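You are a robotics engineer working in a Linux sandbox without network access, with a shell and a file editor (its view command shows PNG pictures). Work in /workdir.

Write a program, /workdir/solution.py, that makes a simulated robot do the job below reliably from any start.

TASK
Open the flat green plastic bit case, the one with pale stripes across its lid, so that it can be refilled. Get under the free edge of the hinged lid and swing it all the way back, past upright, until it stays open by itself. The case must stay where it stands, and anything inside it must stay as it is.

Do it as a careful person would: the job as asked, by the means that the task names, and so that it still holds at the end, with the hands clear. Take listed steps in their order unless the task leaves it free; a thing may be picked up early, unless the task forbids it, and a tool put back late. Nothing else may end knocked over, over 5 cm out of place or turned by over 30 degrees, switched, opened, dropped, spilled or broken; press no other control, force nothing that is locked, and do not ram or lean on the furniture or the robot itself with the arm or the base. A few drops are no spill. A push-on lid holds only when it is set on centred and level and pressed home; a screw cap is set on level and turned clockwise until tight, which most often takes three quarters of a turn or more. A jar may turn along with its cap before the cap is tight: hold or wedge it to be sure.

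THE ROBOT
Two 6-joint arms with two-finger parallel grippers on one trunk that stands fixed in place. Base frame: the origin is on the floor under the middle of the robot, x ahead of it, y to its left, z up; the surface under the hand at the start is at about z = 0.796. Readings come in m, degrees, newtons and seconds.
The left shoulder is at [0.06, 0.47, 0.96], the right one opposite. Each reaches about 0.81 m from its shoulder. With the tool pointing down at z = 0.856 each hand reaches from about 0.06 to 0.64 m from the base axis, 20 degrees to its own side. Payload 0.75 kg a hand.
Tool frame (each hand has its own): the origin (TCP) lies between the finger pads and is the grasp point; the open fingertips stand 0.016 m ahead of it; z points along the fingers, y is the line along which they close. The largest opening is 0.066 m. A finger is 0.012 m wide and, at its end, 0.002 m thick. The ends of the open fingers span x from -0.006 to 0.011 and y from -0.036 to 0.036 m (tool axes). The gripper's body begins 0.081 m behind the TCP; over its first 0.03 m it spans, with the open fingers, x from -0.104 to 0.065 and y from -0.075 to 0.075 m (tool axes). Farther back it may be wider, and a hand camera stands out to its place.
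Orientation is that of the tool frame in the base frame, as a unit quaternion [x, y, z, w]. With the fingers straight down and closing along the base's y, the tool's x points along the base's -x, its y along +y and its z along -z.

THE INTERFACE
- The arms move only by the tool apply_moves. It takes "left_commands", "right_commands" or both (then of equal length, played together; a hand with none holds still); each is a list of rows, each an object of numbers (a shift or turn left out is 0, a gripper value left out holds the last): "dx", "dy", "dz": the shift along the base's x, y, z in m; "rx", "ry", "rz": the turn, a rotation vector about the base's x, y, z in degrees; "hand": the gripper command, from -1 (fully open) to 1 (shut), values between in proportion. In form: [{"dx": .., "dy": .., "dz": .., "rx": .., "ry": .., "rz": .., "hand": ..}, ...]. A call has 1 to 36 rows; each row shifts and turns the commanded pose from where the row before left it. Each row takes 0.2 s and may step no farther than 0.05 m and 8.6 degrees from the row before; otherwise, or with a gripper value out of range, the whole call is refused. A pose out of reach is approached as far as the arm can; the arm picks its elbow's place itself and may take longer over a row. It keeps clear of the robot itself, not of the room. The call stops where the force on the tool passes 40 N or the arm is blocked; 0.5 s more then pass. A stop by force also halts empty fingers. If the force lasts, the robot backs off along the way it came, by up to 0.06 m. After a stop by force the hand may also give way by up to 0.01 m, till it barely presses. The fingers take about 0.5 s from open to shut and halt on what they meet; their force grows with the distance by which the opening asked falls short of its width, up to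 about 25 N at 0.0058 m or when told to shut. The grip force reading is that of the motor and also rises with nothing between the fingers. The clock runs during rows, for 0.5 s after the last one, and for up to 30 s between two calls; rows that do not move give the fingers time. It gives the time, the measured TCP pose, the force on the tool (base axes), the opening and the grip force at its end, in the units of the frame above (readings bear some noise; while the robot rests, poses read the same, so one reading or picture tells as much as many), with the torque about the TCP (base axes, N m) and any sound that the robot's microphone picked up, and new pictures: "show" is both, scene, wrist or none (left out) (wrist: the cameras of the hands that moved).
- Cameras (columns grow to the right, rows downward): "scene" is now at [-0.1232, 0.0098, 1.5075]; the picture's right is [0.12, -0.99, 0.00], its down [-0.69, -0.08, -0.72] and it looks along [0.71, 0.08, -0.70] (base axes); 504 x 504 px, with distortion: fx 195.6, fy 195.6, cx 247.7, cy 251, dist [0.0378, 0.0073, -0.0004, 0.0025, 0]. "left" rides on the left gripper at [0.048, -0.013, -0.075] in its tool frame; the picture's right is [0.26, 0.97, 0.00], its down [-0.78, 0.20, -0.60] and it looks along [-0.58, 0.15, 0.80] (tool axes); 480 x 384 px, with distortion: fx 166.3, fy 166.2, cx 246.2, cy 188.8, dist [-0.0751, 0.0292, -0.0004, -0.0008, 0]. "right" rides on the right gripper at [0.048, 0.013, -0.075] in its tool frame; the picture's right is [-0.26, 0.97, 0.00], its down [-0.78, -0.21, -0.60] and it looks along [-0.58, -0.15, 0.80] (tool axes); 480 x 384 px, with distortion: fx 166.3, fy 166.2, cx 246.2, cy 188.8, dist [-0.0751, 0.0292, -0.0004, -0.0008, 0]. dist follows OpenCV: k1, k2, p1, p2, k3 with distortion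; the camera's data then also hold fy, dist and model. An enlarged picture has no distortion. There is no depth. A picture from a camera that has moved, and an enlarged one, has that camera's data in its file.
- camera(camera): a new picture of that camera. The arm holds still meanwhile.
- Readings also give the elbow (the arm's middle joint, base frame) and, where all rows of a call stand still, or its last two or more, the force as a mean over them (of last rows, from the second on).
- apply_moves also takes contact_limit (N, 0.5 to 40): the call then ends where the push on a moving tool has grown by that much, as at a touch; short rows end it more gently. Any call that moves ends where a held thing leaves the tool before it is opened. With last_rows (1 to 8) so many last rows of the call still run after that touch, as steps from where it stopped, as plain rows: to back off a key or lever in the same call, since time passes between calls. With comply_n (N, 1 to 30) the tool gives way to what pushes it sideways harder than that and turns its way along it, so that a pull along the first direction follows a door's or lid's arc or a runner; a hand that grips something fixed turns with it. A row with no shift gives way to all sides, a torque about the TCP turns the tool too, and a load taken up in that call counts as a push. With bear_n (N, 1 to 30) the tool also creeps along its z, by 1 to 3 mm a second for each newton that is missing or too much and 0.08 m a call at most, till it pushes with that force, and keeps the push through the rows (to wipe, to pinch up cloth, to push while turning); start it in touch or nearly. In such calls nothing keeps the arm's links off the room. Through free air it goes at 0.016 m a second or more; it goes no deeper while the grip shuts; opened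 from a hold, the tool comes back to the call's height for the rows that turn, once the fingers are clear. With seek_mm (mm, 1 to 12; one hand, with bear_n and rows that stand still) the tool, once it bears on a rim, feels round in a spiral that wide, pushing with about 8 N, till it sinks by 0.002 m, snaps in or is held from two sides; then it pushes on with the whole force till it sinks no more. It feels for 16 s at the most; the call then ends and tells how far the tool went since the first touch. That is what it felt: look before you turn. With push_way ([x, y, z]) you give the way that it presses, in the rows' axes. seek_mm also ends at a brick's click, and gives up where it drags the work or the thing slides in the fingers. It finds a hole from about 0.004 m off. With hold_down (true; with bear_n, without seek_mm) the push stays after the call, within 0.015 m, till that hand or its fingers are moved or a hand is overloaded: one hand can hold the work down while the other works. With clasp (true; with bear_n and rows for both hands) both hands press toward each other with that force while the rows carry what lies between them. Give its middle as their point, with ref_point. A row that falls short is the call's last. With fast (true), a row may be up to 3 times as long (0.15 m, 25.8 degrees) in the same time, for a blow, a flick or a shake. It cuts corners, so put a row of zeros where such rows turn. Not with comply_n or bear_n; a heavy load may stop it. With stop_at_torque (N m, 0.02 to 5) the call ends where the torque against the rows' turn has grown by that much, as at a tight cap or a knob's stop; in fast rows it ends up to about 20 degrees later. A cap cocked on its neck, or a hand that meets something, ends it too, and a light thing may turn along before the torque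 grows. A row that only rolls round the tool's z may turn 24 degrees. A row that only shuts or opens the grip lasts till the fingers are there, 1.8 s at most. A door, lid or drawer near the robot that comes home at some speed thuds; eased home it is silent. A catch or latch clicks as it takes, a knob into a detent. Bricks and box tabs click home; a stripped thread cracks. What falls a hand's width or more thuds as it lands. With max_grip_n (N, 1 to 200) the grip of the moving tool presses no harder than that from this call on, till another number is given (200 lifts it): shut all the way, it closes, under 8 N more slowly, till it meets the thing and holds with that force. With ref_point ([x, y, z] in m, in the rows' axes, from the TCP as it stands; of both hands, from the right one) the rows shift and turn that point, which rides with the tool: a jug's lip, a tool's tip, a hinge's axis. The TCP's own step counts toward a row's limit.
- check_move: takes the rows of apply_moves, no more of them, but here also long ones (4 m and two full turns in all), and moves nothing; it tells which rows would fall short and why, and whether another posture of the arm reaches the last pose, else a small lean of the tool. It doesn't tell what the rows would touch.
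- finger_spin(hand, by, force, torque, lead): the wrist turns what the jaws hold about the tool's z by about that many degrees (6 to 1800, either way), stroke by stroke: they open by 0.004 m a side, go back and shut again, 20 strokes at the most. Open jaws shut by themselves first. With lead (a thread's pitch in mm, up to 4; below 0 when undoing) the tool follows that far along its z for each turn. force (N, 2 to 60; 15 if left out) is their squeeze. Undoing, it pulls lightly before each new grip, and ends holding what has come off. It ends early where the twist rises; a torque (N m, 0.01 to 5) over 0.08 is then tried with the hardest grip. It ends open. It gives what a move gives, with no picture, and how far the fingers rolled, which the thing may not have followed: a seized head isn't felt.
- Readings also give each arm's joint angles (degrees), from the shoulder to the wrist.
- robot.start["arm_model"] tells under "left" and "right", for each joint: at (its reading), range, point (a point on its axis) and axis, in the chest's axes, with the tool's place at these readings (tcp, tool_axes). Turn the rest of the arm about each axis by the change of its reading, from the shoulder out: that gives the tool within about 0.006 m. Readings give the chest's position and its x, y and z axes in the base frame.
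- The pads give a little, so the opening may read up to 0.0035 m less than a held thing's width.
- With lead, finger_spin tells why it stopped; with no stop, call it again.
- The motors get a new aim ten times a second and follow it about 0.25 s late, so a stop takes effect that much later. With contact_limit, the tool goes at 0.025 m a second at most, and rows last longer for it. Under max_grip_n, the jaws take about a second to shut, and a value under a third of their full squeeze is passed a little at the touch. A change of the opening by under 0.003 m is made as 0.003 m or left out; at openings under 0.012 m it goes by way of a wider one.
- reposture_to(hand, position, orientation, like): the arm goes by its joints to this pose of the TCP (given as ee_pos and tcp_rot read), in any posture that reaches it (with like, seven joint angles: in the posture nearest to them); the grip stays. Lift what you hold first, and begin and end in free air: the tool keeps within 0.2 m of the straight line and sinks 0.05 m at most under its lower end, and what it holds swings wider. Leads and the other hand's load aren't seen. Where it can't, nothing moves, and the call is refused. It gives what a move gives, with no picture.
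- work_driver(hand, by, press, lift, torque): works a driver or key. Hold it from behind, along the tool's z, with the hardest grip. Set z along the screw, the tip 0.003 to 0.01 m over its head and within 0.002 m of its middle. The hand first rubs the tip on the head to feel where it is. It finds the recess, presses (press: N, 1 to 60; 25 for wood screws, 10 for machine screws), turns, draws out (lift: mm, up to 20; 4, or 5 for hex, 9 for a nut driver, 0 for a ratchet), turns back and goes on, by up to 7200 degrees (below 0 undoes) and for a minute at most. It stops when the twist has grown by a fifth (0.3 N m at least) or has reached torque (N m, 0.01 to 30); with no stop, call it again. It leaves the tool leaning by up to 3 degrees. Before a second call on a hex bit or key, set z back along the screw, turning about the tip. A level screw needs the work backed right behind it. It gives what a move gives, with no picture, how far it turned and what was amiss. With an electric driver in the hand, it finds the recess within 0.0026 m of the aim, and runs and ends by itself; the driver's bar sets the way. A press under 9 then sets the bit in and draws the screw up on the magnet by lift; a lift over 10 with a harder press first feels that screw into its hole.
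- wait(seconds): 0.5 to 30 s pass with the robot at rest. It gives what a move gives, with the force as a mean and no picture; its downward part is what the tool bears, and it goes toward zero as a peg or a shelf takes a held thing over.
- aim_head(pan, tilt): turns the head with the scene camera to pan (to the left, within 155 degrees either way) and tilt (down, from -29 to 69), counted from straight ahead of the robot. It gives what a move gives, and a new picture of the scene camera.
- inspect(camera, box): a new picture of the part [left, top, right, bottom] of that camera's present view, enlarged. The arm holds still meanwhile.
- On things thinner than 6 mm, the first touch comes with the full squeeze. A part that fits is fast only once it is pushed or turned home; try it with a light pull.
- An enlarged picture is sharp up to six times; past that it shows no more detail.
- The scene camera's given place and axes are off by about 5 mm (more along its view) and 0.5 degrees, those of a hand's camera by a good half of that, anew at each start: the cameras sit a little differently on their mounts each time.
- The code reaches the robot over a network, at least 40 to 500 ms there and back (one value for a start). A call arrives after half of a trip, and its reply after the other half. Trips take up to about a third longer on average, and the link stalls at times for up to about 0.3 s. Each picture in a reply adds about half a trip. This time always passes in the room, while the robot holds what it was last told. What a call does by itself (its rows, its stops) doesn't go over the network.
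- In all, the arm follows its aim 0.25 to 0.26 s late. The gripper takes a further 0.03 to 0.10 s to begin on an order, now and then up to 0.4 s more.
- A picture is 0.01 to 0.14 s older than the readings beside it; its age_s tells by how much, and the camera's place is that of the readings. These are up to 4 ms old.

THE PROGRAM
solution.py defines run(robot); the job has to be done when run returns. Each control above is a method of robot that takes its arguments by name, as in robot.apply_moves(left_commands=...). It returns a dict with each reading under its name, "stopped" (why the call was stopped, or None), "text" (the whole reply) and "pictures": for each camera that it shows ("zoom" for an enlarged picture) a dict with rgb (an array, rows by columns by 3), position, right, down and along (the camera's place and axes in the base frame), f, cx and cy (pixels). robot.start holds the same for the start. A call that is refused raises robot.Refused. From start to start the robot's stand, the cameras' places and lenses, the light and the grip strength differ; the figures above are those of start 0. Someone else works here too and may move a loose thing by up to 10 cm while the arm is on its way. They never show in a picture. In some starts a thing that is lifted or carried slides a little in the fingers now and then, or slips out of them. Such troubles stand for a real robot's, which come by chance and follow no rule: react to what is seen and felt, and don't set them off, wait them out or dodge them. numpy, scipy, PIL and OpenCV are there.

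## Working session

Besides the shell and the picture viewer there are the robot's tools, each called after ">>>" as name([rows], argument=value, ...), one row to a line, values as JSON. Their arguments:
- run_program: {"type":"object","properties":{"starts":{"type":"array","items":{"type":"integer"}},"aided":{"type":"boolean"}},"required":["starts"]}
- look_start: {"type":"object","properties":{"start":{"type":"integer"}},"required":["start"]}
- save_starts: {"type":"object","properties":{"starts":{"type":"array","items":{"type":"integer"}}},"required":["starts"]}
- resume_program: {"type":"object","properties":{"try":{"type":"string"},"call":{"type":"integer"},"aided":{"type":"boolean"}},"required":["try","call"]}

Start 0 reads:
clock: 0.0
left_ee_pos: [0.3142, 0.1636, 1.0702]
left_tcp_rot: [0.001, 1.0, 0.003, -0.003]
left_wrist_force: [0.2, -0.5, -0.3]
left_torque: [0.02, 0.01, -0.04]
left_width: 0.066
left_finger_force: 0.1
left_joint angles: [50.3, 8.0, 0.0, 78.0, 0.0, 94.5, 50.1]
left_elbow: [0.1238, 0.3929, 1.2489]
right_ee_pos: [0.3215, -0.1489, 1.047]
right_tcp_rot: [-0.001, 1.0, -0.004, -0.003]
right_wrist_force: [-0.5, 0.3, -0.5]
right_torque: [0.03, -0.06, -0.03]
right_width: 0.066
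right_finger_force: 0.0
right_joint angles: [50.8, 11.0, 0.0, 78.2, 0.1, 91.3, 50.6]
right_elbow: [0.133, -0.3799, 1.2429]
chest position: [-0.0, 0.0, 0.96]
chest axes: [[1.0, 0.0, 0.0], [0.0, 1.0, 0.0], [0.0, 0.0, 1.0]]
head pan, tilt: [6.6, 44.3]
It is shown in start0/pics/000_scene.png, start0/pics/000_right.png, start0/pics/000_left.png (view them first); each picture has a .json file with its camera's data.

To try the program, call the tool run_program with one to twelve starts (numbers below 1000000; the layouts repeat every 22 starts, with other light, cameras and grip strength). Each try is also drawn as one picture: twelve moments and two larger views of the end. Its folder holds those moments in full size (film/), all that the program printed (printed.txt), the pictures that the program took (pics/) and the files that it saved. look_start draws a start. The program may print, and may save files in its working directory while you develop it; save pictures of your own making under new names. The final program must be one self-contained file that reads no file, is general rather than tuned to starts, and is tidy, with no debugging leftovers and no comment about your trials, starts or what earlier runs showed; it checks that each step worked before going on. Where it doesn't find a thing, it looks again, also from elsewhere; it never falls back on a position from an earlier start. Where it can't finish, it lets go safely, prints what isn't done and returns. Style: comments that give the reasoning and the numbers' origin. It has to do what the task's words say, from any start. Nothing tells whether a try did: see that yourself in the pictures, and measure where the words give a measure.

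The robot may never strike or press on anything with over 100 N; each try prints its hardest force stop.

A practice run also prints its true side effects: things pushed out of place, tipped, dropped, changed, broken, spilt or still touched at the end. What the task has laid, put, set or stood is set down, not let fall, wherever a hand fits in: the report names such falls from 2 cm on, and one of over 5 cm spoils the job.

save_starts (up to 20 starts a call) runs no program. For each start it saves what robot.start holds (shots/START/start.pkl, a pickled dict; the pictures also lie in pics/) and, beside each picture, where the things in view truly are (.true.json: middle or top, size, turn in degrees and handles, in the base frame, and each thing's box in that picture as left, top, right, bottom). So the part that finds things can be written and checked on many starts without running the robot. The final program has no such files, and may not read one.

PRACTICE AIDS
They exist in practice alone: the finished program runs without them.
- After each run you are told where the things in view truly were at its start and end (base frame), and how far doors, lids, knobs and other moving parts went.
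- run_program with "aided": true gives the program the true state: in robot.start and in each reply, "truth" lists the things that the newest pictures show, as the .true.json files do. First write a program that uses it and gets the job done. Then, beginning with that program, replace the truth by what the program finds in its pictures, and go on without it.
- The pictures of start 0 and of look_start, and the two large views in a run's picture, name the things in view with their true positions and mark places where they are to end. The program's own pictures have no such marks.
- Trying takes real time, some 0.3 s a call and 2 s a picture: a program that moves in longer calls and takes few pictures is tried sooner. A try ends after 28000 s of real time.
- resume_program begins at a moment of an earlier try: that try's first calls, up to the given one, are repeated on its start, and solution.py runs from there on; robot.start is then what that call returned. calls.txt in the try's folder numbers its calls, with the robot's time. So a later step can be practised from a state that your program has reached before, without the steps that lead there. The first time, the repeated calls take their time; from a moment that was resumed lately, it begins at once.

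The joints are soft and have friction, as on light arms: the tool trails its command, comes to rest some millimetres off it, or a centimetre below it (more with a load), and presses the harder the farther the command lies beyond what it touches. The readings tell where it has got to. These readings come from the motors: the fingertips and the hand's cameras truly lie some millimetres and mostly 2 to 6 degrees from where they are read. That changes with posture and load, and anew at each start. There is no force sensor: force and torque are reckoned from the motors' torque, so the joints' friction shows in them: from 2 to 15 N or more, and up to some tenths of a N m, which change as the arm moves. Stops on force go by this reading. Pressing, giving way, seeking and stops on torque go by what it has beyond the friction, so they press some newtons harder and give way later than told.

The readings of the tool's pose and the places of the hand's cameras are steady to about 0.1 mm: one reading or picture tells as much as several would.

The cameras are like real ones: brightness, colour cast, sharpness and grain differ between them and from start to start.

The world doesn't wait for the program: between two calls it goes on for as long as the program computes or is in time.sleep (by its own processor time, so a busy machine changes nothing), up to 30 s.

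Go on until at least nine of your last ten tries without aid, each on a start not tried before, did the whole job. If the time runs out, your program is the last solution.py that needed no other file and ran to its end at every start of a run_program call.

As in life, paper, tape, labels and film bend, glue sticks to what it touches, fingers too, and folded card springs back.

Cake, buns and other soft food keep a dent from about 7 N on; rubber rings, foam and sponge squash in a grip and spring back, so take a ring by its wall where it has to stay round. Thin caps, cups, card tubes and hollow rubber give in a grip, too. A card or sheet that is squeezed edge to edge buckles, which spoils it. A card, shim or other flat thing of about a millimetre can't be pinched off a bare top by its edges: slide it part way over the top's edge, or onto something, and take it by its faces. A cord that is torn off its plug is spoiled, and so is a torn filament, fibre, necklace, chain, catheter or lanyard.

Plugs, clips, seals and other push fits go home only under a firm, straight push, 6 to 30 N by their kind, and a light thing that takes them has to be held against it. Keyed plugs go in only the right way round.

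```bash
cd /workdir; ls -laR . | head -50; cat start0/pics/*.json; nproc; python3 -V; pip list 2>/dev/null
```

```text
.:
total 16
drwxr-xr-x  4 agent agent 4096 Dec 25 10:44 .
drwxr-xr-x 22 root  root  4096 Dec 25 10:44 ..
drwxr-xr-x  2 agent agent 4096 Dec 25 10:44 pics
drwxr-xr-x  3 agent agent 4096 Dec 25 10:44 start0

./pics:
total 8
drwxr-xr-x 2 agent agent 4096 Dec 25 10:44 .
drwxr-xr-x 4 agent agent 4096 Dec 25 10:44 ..

./start0:
total 12
drwxr-xr-x 3 agent agent 4096 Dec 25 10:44 .
drwxr-xr-x 4 agent agent 4096 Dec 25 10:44 ..
drwxr-xr-x 2 agent agent 4096 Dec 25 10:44 pics

./start0/pics:
total 928
drwxr-xr-x 2 agent agent   4096 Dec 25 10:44 .
drwxr-xr-x 3 agent agent   4096 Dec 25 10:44 ..
-rw-r--r-- 1 agent agent    278 Jan  1  1970 000_left.json
-rw-r--r-- 1 agent agent 300360 Jan  1  1970 000_left.png
-rw-r--r-- 1 agent agent    281 Jan  1  1970 000_right.json
-rw-r--r-- 1 agent agent 255499 Jan  1  1970 000_right.png
-rw-r--r-- 1 agent agent    277 Jan  1  1970 000_scene.json
-rw-r--r-- 1 agent agent 366640 Jan  1  1970 000_scene.png
{"position": [0.2671, 0.1513, 1.1453], "right": [-0.2536, 0.9673, 0.0074], "down": [0.7789, 0.1997, 0.5944], "along": [0.5735, 0.1564, -0.8041], "f": 166.3, "cx": 246.2, "cy": 188.8, "fy": 166.2, "dist": [-0.0751, 0.0292, -0.0004, -0.0008, 0], "model": "radial", "age_s": 0.109}{"position": [0.2734, -0.1363, 1.1224], "right": [0.2536, 0.9672, -0.0089], "down": [0.7803, -0.1991, 0.5929], "along": [0.5717, -0.1574, -0.8053], "f": 166.3, "cx": 246.2, "cy": 188.8, "fy": 166.2, "dist": [-0.0751, 0.0292, -0.0004, -0.0008, 0], "model": "radial", "age_s": 0.123}{"position": [-0.1232, 0.0098, 1.5075], "right": [0.1156, -0.9933, 0.0], "down": [-0.6939, -0.0808, -0.7156], "along": [0.7108, 0.0827, -0.6986], "f": 195.6, "cx": 247.7, "cy":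 251.0, "fy": 195.6, "dist": [0.0378, 0.0073, -0.0004, 0.0025, 0], "model": "radial", "age_s": 0.125}2
Python 3.13.15
```

View /workdir/start0/pics/000_scene.png

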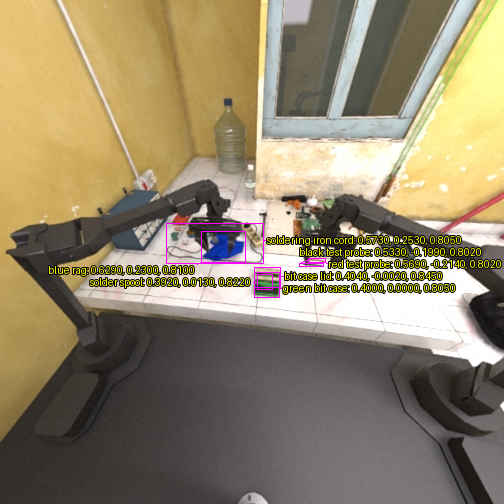

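View /workdir/start0/pics/000_right.png

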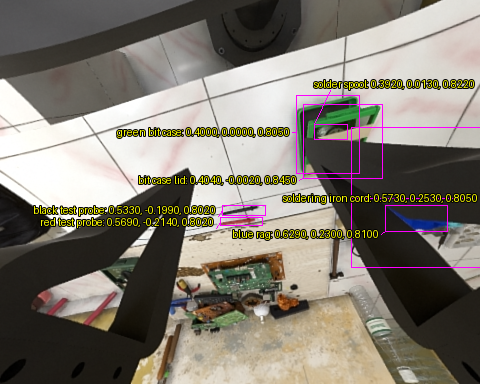

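View /workdir/start0/pics/000_left.png

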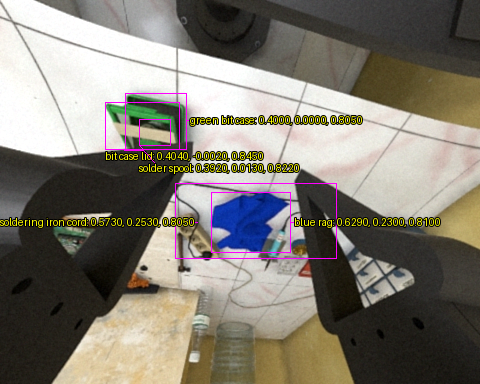

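>>> save_starts(starts=[0,1,2,3,4,5,6,7,8,9,10,11,12,13,14,15,16,17,18,19])

```text
shots/0: start.pkl, pics/000_scene.true.json, pics/000_right.true.json, pics/000_left.true.json
shots/1: start.pkl, pics/000_scene.true.json, pics/000_right.true.json, pics/000_left.true.json
shots/2: start.pkl, pics/000_scene.true.json, pics/000_right.true.json, pics/000_left.true.json
shots/3: start.pkl, pics/000_scene.true.json, pics/000_right.true.json, pics/000_left.true.json
shots/4: start.pkl, pics/000_scene.true.json, pics/000_right.true.json, pics/000_left.true.json
shots/5: start.pkl, pics/000_scene.true.json, pics/000_right.true.json, pics/000_left.true.json
shots/6: start.pkl, pics/000_scene.true.json, pics/000_right.true.json, pics/000_left.true.json
shots/7: start.pkl, pics/000_scene.true.json, pics/000_right.true.json, pics/000_left.true.json
shots/8: start.pkl, pics/000_scene.true.json, pics/000_right.true.json, pics/000_left.true.json
shots/9: start.pkl, pics/000_scene.true.json, pics/000_right.true.json, pics/000_left.true.json
shots/10: start.pkl, pics/000_scene.true.json, pics/000_right.true.json, pics/000_left.true.json
shots/11: start.pkl, pics/000_scene.true.json, pics/000_right.true.json, pics/000_left.true.json
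shots/12: start.pkl, pics/000_scene.true.json, pics/000_right.true.json, pics/000_left.true.json
shots/13: start.pkl, pics/000_scene.true.json, pics/000_right.true.json, pics/000_left.true.json
shots/14: start.pkl, pics/000_scene.true.json, pics/000_right.true.json, pics/000_left.true.json
shots/15: start.pkl, pics/000_scene.true.json, pics/000_right.true.json, pics/000_left.true.json
shots/16: start.pkl, pics/000_scene.true.json, pics/000_right.true.json, pics/000_left.true.json
shots/17: start.pkl, pics/000_scene.true.json, pics/000_right.true.json, pics/000_left.true.json
shots/18: start.pkl, pics/000_scene.true.json, pics/000_right.true.json, pics/000_left.true.json
shots/19: start.pkl, pics/000_scene.true.json, pics/000_right.true.json, pics/000_left.true.json
```

>>> look_start(start=1)

```text
clock: 0.0
left_ee_pos: [0.2937, 0.1983, 1.1044]
left_tcp_rot: [0.001, 1.0, 0.004, -0.003]
left_wrist_force: [0.0, 0.1, -0.6]
left_torque: [-0.02, -0.03, -0.02]
left_width: 0.066
left_finger_force: 0.1
left_joint angles: [49.3, 0.8, 0.0, 80.5, 0.0, 99.3, 49.2]
left_elbow: [0.1019, 0.422, 1.2589]
right_ee_pos: [0.286, -0.0463, 1.0455]
right_tcp_rot: [-0.001, 1.0, -0.006, -0.003]
right_wrist_force: [-0.8, 0.4, -0.5]
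right_torque: [0.03, -0.01, 0.02]
right_width: 0.066
right_finger_force: 0.1
right_joint angles: [61.9, 26.3, 0.0, 55.6, 0.1, 99.0, 61.8]
right_elbow: [0.1479, -0.3059, 1.2028]
chest position: [-0.0001, 0.0001, 0.9602]
chest axes: [[1.0, 0.0, 0.0], [0.0, 1.0, 0.0], [0.0, 0.0, 1.0]]
head pan, tilt: [0.0, 46.5]
pictures: runs/002_start1/pics/000_scene.png, runs/002_start1/pics/000_right.png, runs/002_start1/pics/000_left.png
```

```bash
cd /workdir; cat shots/0/pics/000_scene.true.json; echo; cat shots/0/pics/000_left.true.json; echo; python3 -c "
import pickle,pprint
d=pickle.load(open('shots/0/start.pkl','rb'))
def show(d,i=0):
    for k,v in d.items():
        if isinstance(v,dict):
            print(' '*i,k); show(v,i+2)
        elif hasattr(v,'shape'): print(' '*i,k,v.shape, v if v.size<20 else '')
        else: print(' '*i,k,repr(v))
show(d)
"; python3 -c "import cv2,scipy,numpy,PIL;print(cv2.__version__,scipy.__version__,numpy.__version__)"; python3 -c "import matplotlib"
```

```text
{"time_s": 0.0, "things": [{"name": "bit case lid", "centre": [0.404, -0.002, 0.845], "handles": [[0.342, 0.0, 0.865]], "moves": "turns", "axis": [0.0, 1.0, 0.0], "pivot": [0.465, 0.0, 0.814], "now": 21.3, "shut_open": [0.0, 100.0], "box": [254, 267, 280, 287]}, {"name": "solder spool", "centre": [0.392, 0.013, 0.822], "size": [0.068, 0.045, 0.044], "yaw": -90.0, "tilt": 0, "foot_top_z": [0.8, 0.844], "box": [257, 274, 272, 289]}, {"name": "green bit case", "centre": [0.4, 0.0, 0.805], "size": [0.105, 0.13, 0.018], "yaw": -90.0, "tilt": 0, "foot_top_z": [0.796, 0.814], "box": [254, 272, 279, 297]}, {"name": "black test probe", "centre": [0.533, -0.199, 0.802], "size": [0.112, 0.014, 0.014], "yaw": 91.0, "tilt": 2, "foot_top_z": [0.793, 0.811], "box": [299, 263, 323, 266]}, {"name": "red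 test probe", "centre": [0.569, -0.214, 0.802], "size": [0.112, 0.014, 0.014], "yaw": 87.0, "tilt": 2, "foot_top_z": [0.793, 0.811], "box": [308, 258, 325, 262]}, {"name": "soldering iron cord", "centre": [0.573, 0.253, 0.805], "corners": [[0.771, 0.086, 0.829], [0.565, 0.528, 0.799], [0.518, 0.482, 0.799], [0.541, 0.032, 0.799]], "top_z": 0.847, "box": [166, 223, 263, 263]}, {"name": "blue rag", "centre": [0.629, 0.23, 0.81], "corners": [[0.718, 0.27, 0.819], [0.525, 0.336, 0.8], [0.516, 0.197, 0.811], [0.734, 0.162, 0.812]], "top_z": 0.849, "own_corners": [[0.66, 0.292, 0.797], [0.744, 0.174, 0.817], [0.642, 0.205, 0.834], [0.525, 0.336, 0.8]], "lies_open": 0.27, "box": [201, 231, 245, 262]}]}
{"time_s": 0.0, "things": [{"name": "bit case lid", "centre": [0.404, -0.002, 0.845], "handles": [[0.342, 0.0, 0.865]], "moves": "turns", "axis": [0.0, 1.0, 0.0], "pivot": [0.465, 0.0, 0.814], "now": 21.3, "shut_open": [0.0, 100.0], "box": [105, 102, 179, 149]}, {"name": "solder spool", "centre": [0.392, 0.013, 0.822], "size": [0.068, 0.045, 0.044], "yaw": -90.0, "tilt": 0, "foot_top_z": [0.8, 0.844], "box": [139, 119, 170, 145]}, {"name": "green bit case", "centre": [0.4, 0.0, 0.805], "size": [0.105, 0.13, 0.018], "yaw": -90.0, "tilt": 0, "foot_top_z": [0.796, 0.814], "box": [125, 93, 186, 149]}, {"name": "black test probe", "centre": [0.533, -0.199, 0.802], "size": [0.112, 0.014, 0.014], "yaw": 91.0, "tilt": 2, "foot_top_z": [0.793, 0.811]}, {"name": "red test probe", "centre": [0.569, -0.214, 0.802], "size": [0.112, 0.014, 0.014], "yaw": 87.0, "tilt": 2, "foot_top_z": [0.793, 0.811]}, {"name": "soldering iron cord", "centre": [0.573, 0.253, 0.805], "corners": [[0.771, 0.086, 0.829], [0.565, 0.528, 0.799], [0.518, 0.482, 0.799], [0.541, 0.032, 0.799]], "top_z": 0.847, "box": [175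, 183, 336, 258]}, {"name": "blue rag", "centre": [0.629, 0.23, 0.81], "corners": [[0.718, 0.27, 0.819], [0.525, 0.336, 0.8], [0.516, 0.197, 0.811], [0.734, 0.162, 0.812]], "top_z": 0.849, "own_corners": [[0.66, 0.292, 0.797], [0.744, 0.174, 0.817], [0.642, 0.205, 0.834], [0.525, 0.336, 0.8]], "lies_open": 0.27, "box": [211, 192, 290, 252]}]}
 stopped None
 text 'clock: 0.0\nleft_ee_pos: [0.3142, 0.1636, 1.0702]\nleft_tcp_rot: [0.001, 1.0, 0.003, -0.003]\nleft_wrist_force: [0.2, -0.5, -0.3]\nleft_torque: [0.02, 0.01, -0.04]\nleft_width: 0.066\nleft_finger_force: 0.1\nleft_joint angles: [50.3, 8.0, 0.0, 78.0, 0.0, 94.5, 50.1]\nleft_elbow: [0.1238, 0.3929, 1.2489]\nright_ee_pos: [0.3215, -0.1489, 1.047]\nright_tcp_rot: [-0.001, 1.0, -0.004, -0.003]\nright_wrist_force: [-0.5, 0.3, -0.5]\nright_torque: [0.03, -0.06, -0.03]\nright_width: 0.066\nright_finger_force: 0.0\nright_joint angles: [50.8, 11.0, 0.0, 78.2, 0.1, 91.3, 50.6]\nright_elbow: [0.133, -0.3799, 1.2429]\nchest position: [-0.0, 0.0, 0.96]\nchest axes: [[1.0, 0.0, 0.0], [0.0, 1.0, 0.0], [0.0, 0.0, 1.0]]\nhead pan, tilt: [6.6, 44.3]'
 clock 0.0
 left_ee_pos [0.3142, 0.1636, 1.0702]
 left_tcp_rot [0.001, 1.0, 0.003, -0.003]
 left_wrist_force [0.2, -0.5, -0.3]
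 left_torque [0.02, 0.01, -0.04]
 left_width 0.066
 left_finger_force 0.1
 left_joint angles [50.3, 8.0, 0.0, 78.0, 0.0, 94.5, 50.1]
 left_elbow [0.1238, 0.3929, 1.2489]
 right_ee_pos [0.3215, -0.1489, 1.047]
 right_tcp_rot [-0.001, 1.0, -0.004, -0.003]
 right_wrist_force [-0.5, 0.3, -0.5]
 right_torque [0.03, -0.06, -0.03]
 right_width 0.066
 right_finger_force 0.0
 right_joint angles [50.8, 11.0, 0.0, 78.2, 0.1, 91.3, 50.6]
 right_elbow [0.133, -0.3799, 1.2429]
 chest position [-0.0, 0.0, 0.96]
 chest axes [[1.0, 0.0, 0.0], [0.0, 1.0, 0.0], [0.0, 0.0, 1.0]]
 head pan, tilt [6.6, 44.3]
 pictures
   scene
     position (3,) [-0.1232  0.0098  1.5075]
     right (3,) [ 0.1156 -0.9933  0.    ]
     down (3,) [-0.6939 -0.0808 -0.7156]
     along (3,) [ 0.7108  0.0827 -0.6986]
     f 195.6
     cx 247.7
     cy 251.0
     fy 195.6
     dist (5,) [ 0.0378  0.0073 -0.0004  0.0025  0.    ]
     model 'radial'
     age_s 0.125
     rgb (504, 504, 3) 
   right
     position (3,) [ 0.2734 -0.1363  1.1224]
     right (3,) [ 0.2536  0.9672 -0.0089]
     down (3,) [ 0.7803 -0.1991  0.5929]
     along (3,) [ 0.5717 -0.1574 -0.8053]
     f 166.3
     cx 246.2
     cy 188.8
     fy 166.2
     dist (5,) [-0.0751  0.0292 -0.0004 -0.0008  0.    ]
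     model 'radial'
     age_s 0.123
     rgb (384, 480, 3) 
   left
     position (3,) [0.2671 0.1513 1.1453]
     right (3,) [-0.2536  0.9673  0.0074]
     down (3,) [0.7789 0.1997 0.5944]
     along (3,) [ 0.5735  0.1564 -0.8041]
     f 166.3
     cx 246.2
     cy 188.8
     fy 166.2
     dist (5,) [-0.0751  0.0292 -0.0004 -0.0008  0.    ]
     model 'radial'
     age_s 0.109
     rgb (384, 480, 3) 
 arm_model
   left
     at [50.3, 7.98, 0.0, 78.0, -0.02, 94.53, 50.13]
     range [[-175.0, 175.0], [-104.0, 70.0], [0.0, 0.0], [2.0, 178.0], [-175.0, 175.0], [-105.0, 126.0], [-175.0, 175.0]]
     point [[0.06, 0.47, -0.048], [0.06, 0.47, 0.0], [0.06, 0.47, 0.0], [0.1243, 0.3926, 0.2888], [0.2517, 0.2391, 0.3028], [0.3154, 0.1623, 0.3098], [0.3148, 0.1631, 0.2051]]
     axis [[0.0, 0.0, -1.0], [0.7695, 0.6387, 0.0], [0.0, 0.0, 0.0], [0.7695, 0.6387, 0.0], [-0.6371, 0.7676, -0.07], [0.7694, 0.6387, 0.0004], [0.0054, -0.0072, 1.0]]
     slides [False, False, False, False, False, False, False]
     tcp [0.3144, 0.1637, 0.1101]
     tool_axes [[-1.0, 0.0022, 0.0047], [0.0023, 1.0, 0.0072], [-0.0046, 0.0072, -1.0]]
   right
     at [50.8, 11.03, 0.0, 78.25, 0.09, 91.29, 50.62]
     range [[-175.0, 175.0], [-104.0, 70.0], [0.0, 0.0], [2.0, 178.0], [-175.0, 175.0], [-105.0, 126.0], [-175.0, 175.0]]
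     point [[0.06, -0.47, -0.0481], [0.06, -0.47, 0.0], [0.06, -0.47, 0.0], [0.1332, -0.3802, 0.2831], [0.2596, -0.2253, 0.2856], [0.3228, -0.1478, 0.2868], [0.3221, -0.1485, 0.1821]]
     axis [[0.0, 0.0, 1.0], [-0.7749, 0.6321, 0.0], [0.0, 0.0, 0.0], [-0.7749, 0.6321, 0.0], [0.632, 0.7748, 0.0126], [-0.7749, 0.6321, 0.0016], [-0.0075, -0.0066, -1.0]]
     slides [False, False, False, False, False, False, False]
     tcp [0.3214, -0.1491, 0.0871]
     tool_axes [[-1.0, -0.0023, 0.0067], [-0.0023, 1.0, -0.0066], [-0.0067, -0.0066, -1.0]]
4.12.0 1.16.1 2.3.5Traceback (most recent call last):
  File "<string>", line 1, in <module>
    import matplotlib
ModuleNotFoundError: No module named 'matplotlib'
```

>>> save_starts(starts=[20,21,22,23,24,25,26,27,28,29,30,31,32,33,34,35,36,37,38,39])

```text
shots/20: start.pkl, pics/000_scene.true.json, pics/000_right.true.json, pics/000_left.true.json
shots/21: start.pkl, pics/000_scene.true.json, pics/000_right.true.json, pics/000_left.true.json
shots/22: start.pkl, pics/000_scene.true.json, pics/000_right.true.json, pics/000_left.true.json
shots/23: start.pkl, pics/000_scene.true.json, pics/000_right.true.json, pics/000_left.true.json
shots/24: start.pkl, pics/000_scene.true.json, pics/000_right.true.json, pics/000_left.true.json
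shots/25: start.pkl, pics/000_scene.true.json, pics/000_right.true.json, pics/000_left.true.json
shots/26: start.pkl, pics/000_scene.true.json, pics/000_right.true.json, pics/000_left.true.json
shots/27: start.pkl, pics/000_scene.true.json, pics/000_right.true.json, pics/000_left.true.json
shots/28: start.pkl, pics/000_scene.true.json, pics/000_right.true.json, pics/000_left.true.json
shots/29: start.pkl, pics/000_scene.true.json, pics/000_right.true.json, pics/000_left.true.json
shots/30: start.pkl, pics/000_scene.true.json, pics/000_right.true.json, pics/000_left.true.json
shots/31: start.pkl, pics/000_scene.true.json, pics/000_right.true.json, pics/000_left.true.json
shots/32: start.pkl, pics/000_scene.true.json, pics/000_right.true.json, pics/000_left.true.json
shots/33: start.pkl, pics/000_scene.true.json, pics/000_right.true.json, pics/000_left.true.json
shots/34: start.pkl, pics/000_scene.true.json, pics/000_right.true.json, pics/000_left.true.json
shots/35: start.pkl, pics/000_scene.true.json, pics/000_right.true.json, pics/000_left.true.json
shots/36: start.pkl, pics/000_scene.true.json, pics/000_right.true.json, pics/000_left.true.json
shots/37: start.pkl, pics/000_scene.true.json, pics/000_right.true.json, pics/000_left.true.json
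shots/38: start.pkl, pics/000_scene.true.json, pics/000_right.true.json, pics/000_left.true.json
shots/39: start.pkl, pics/000_scene.true.json, pics/000_right.true.json, pics/000_left.true.json
```

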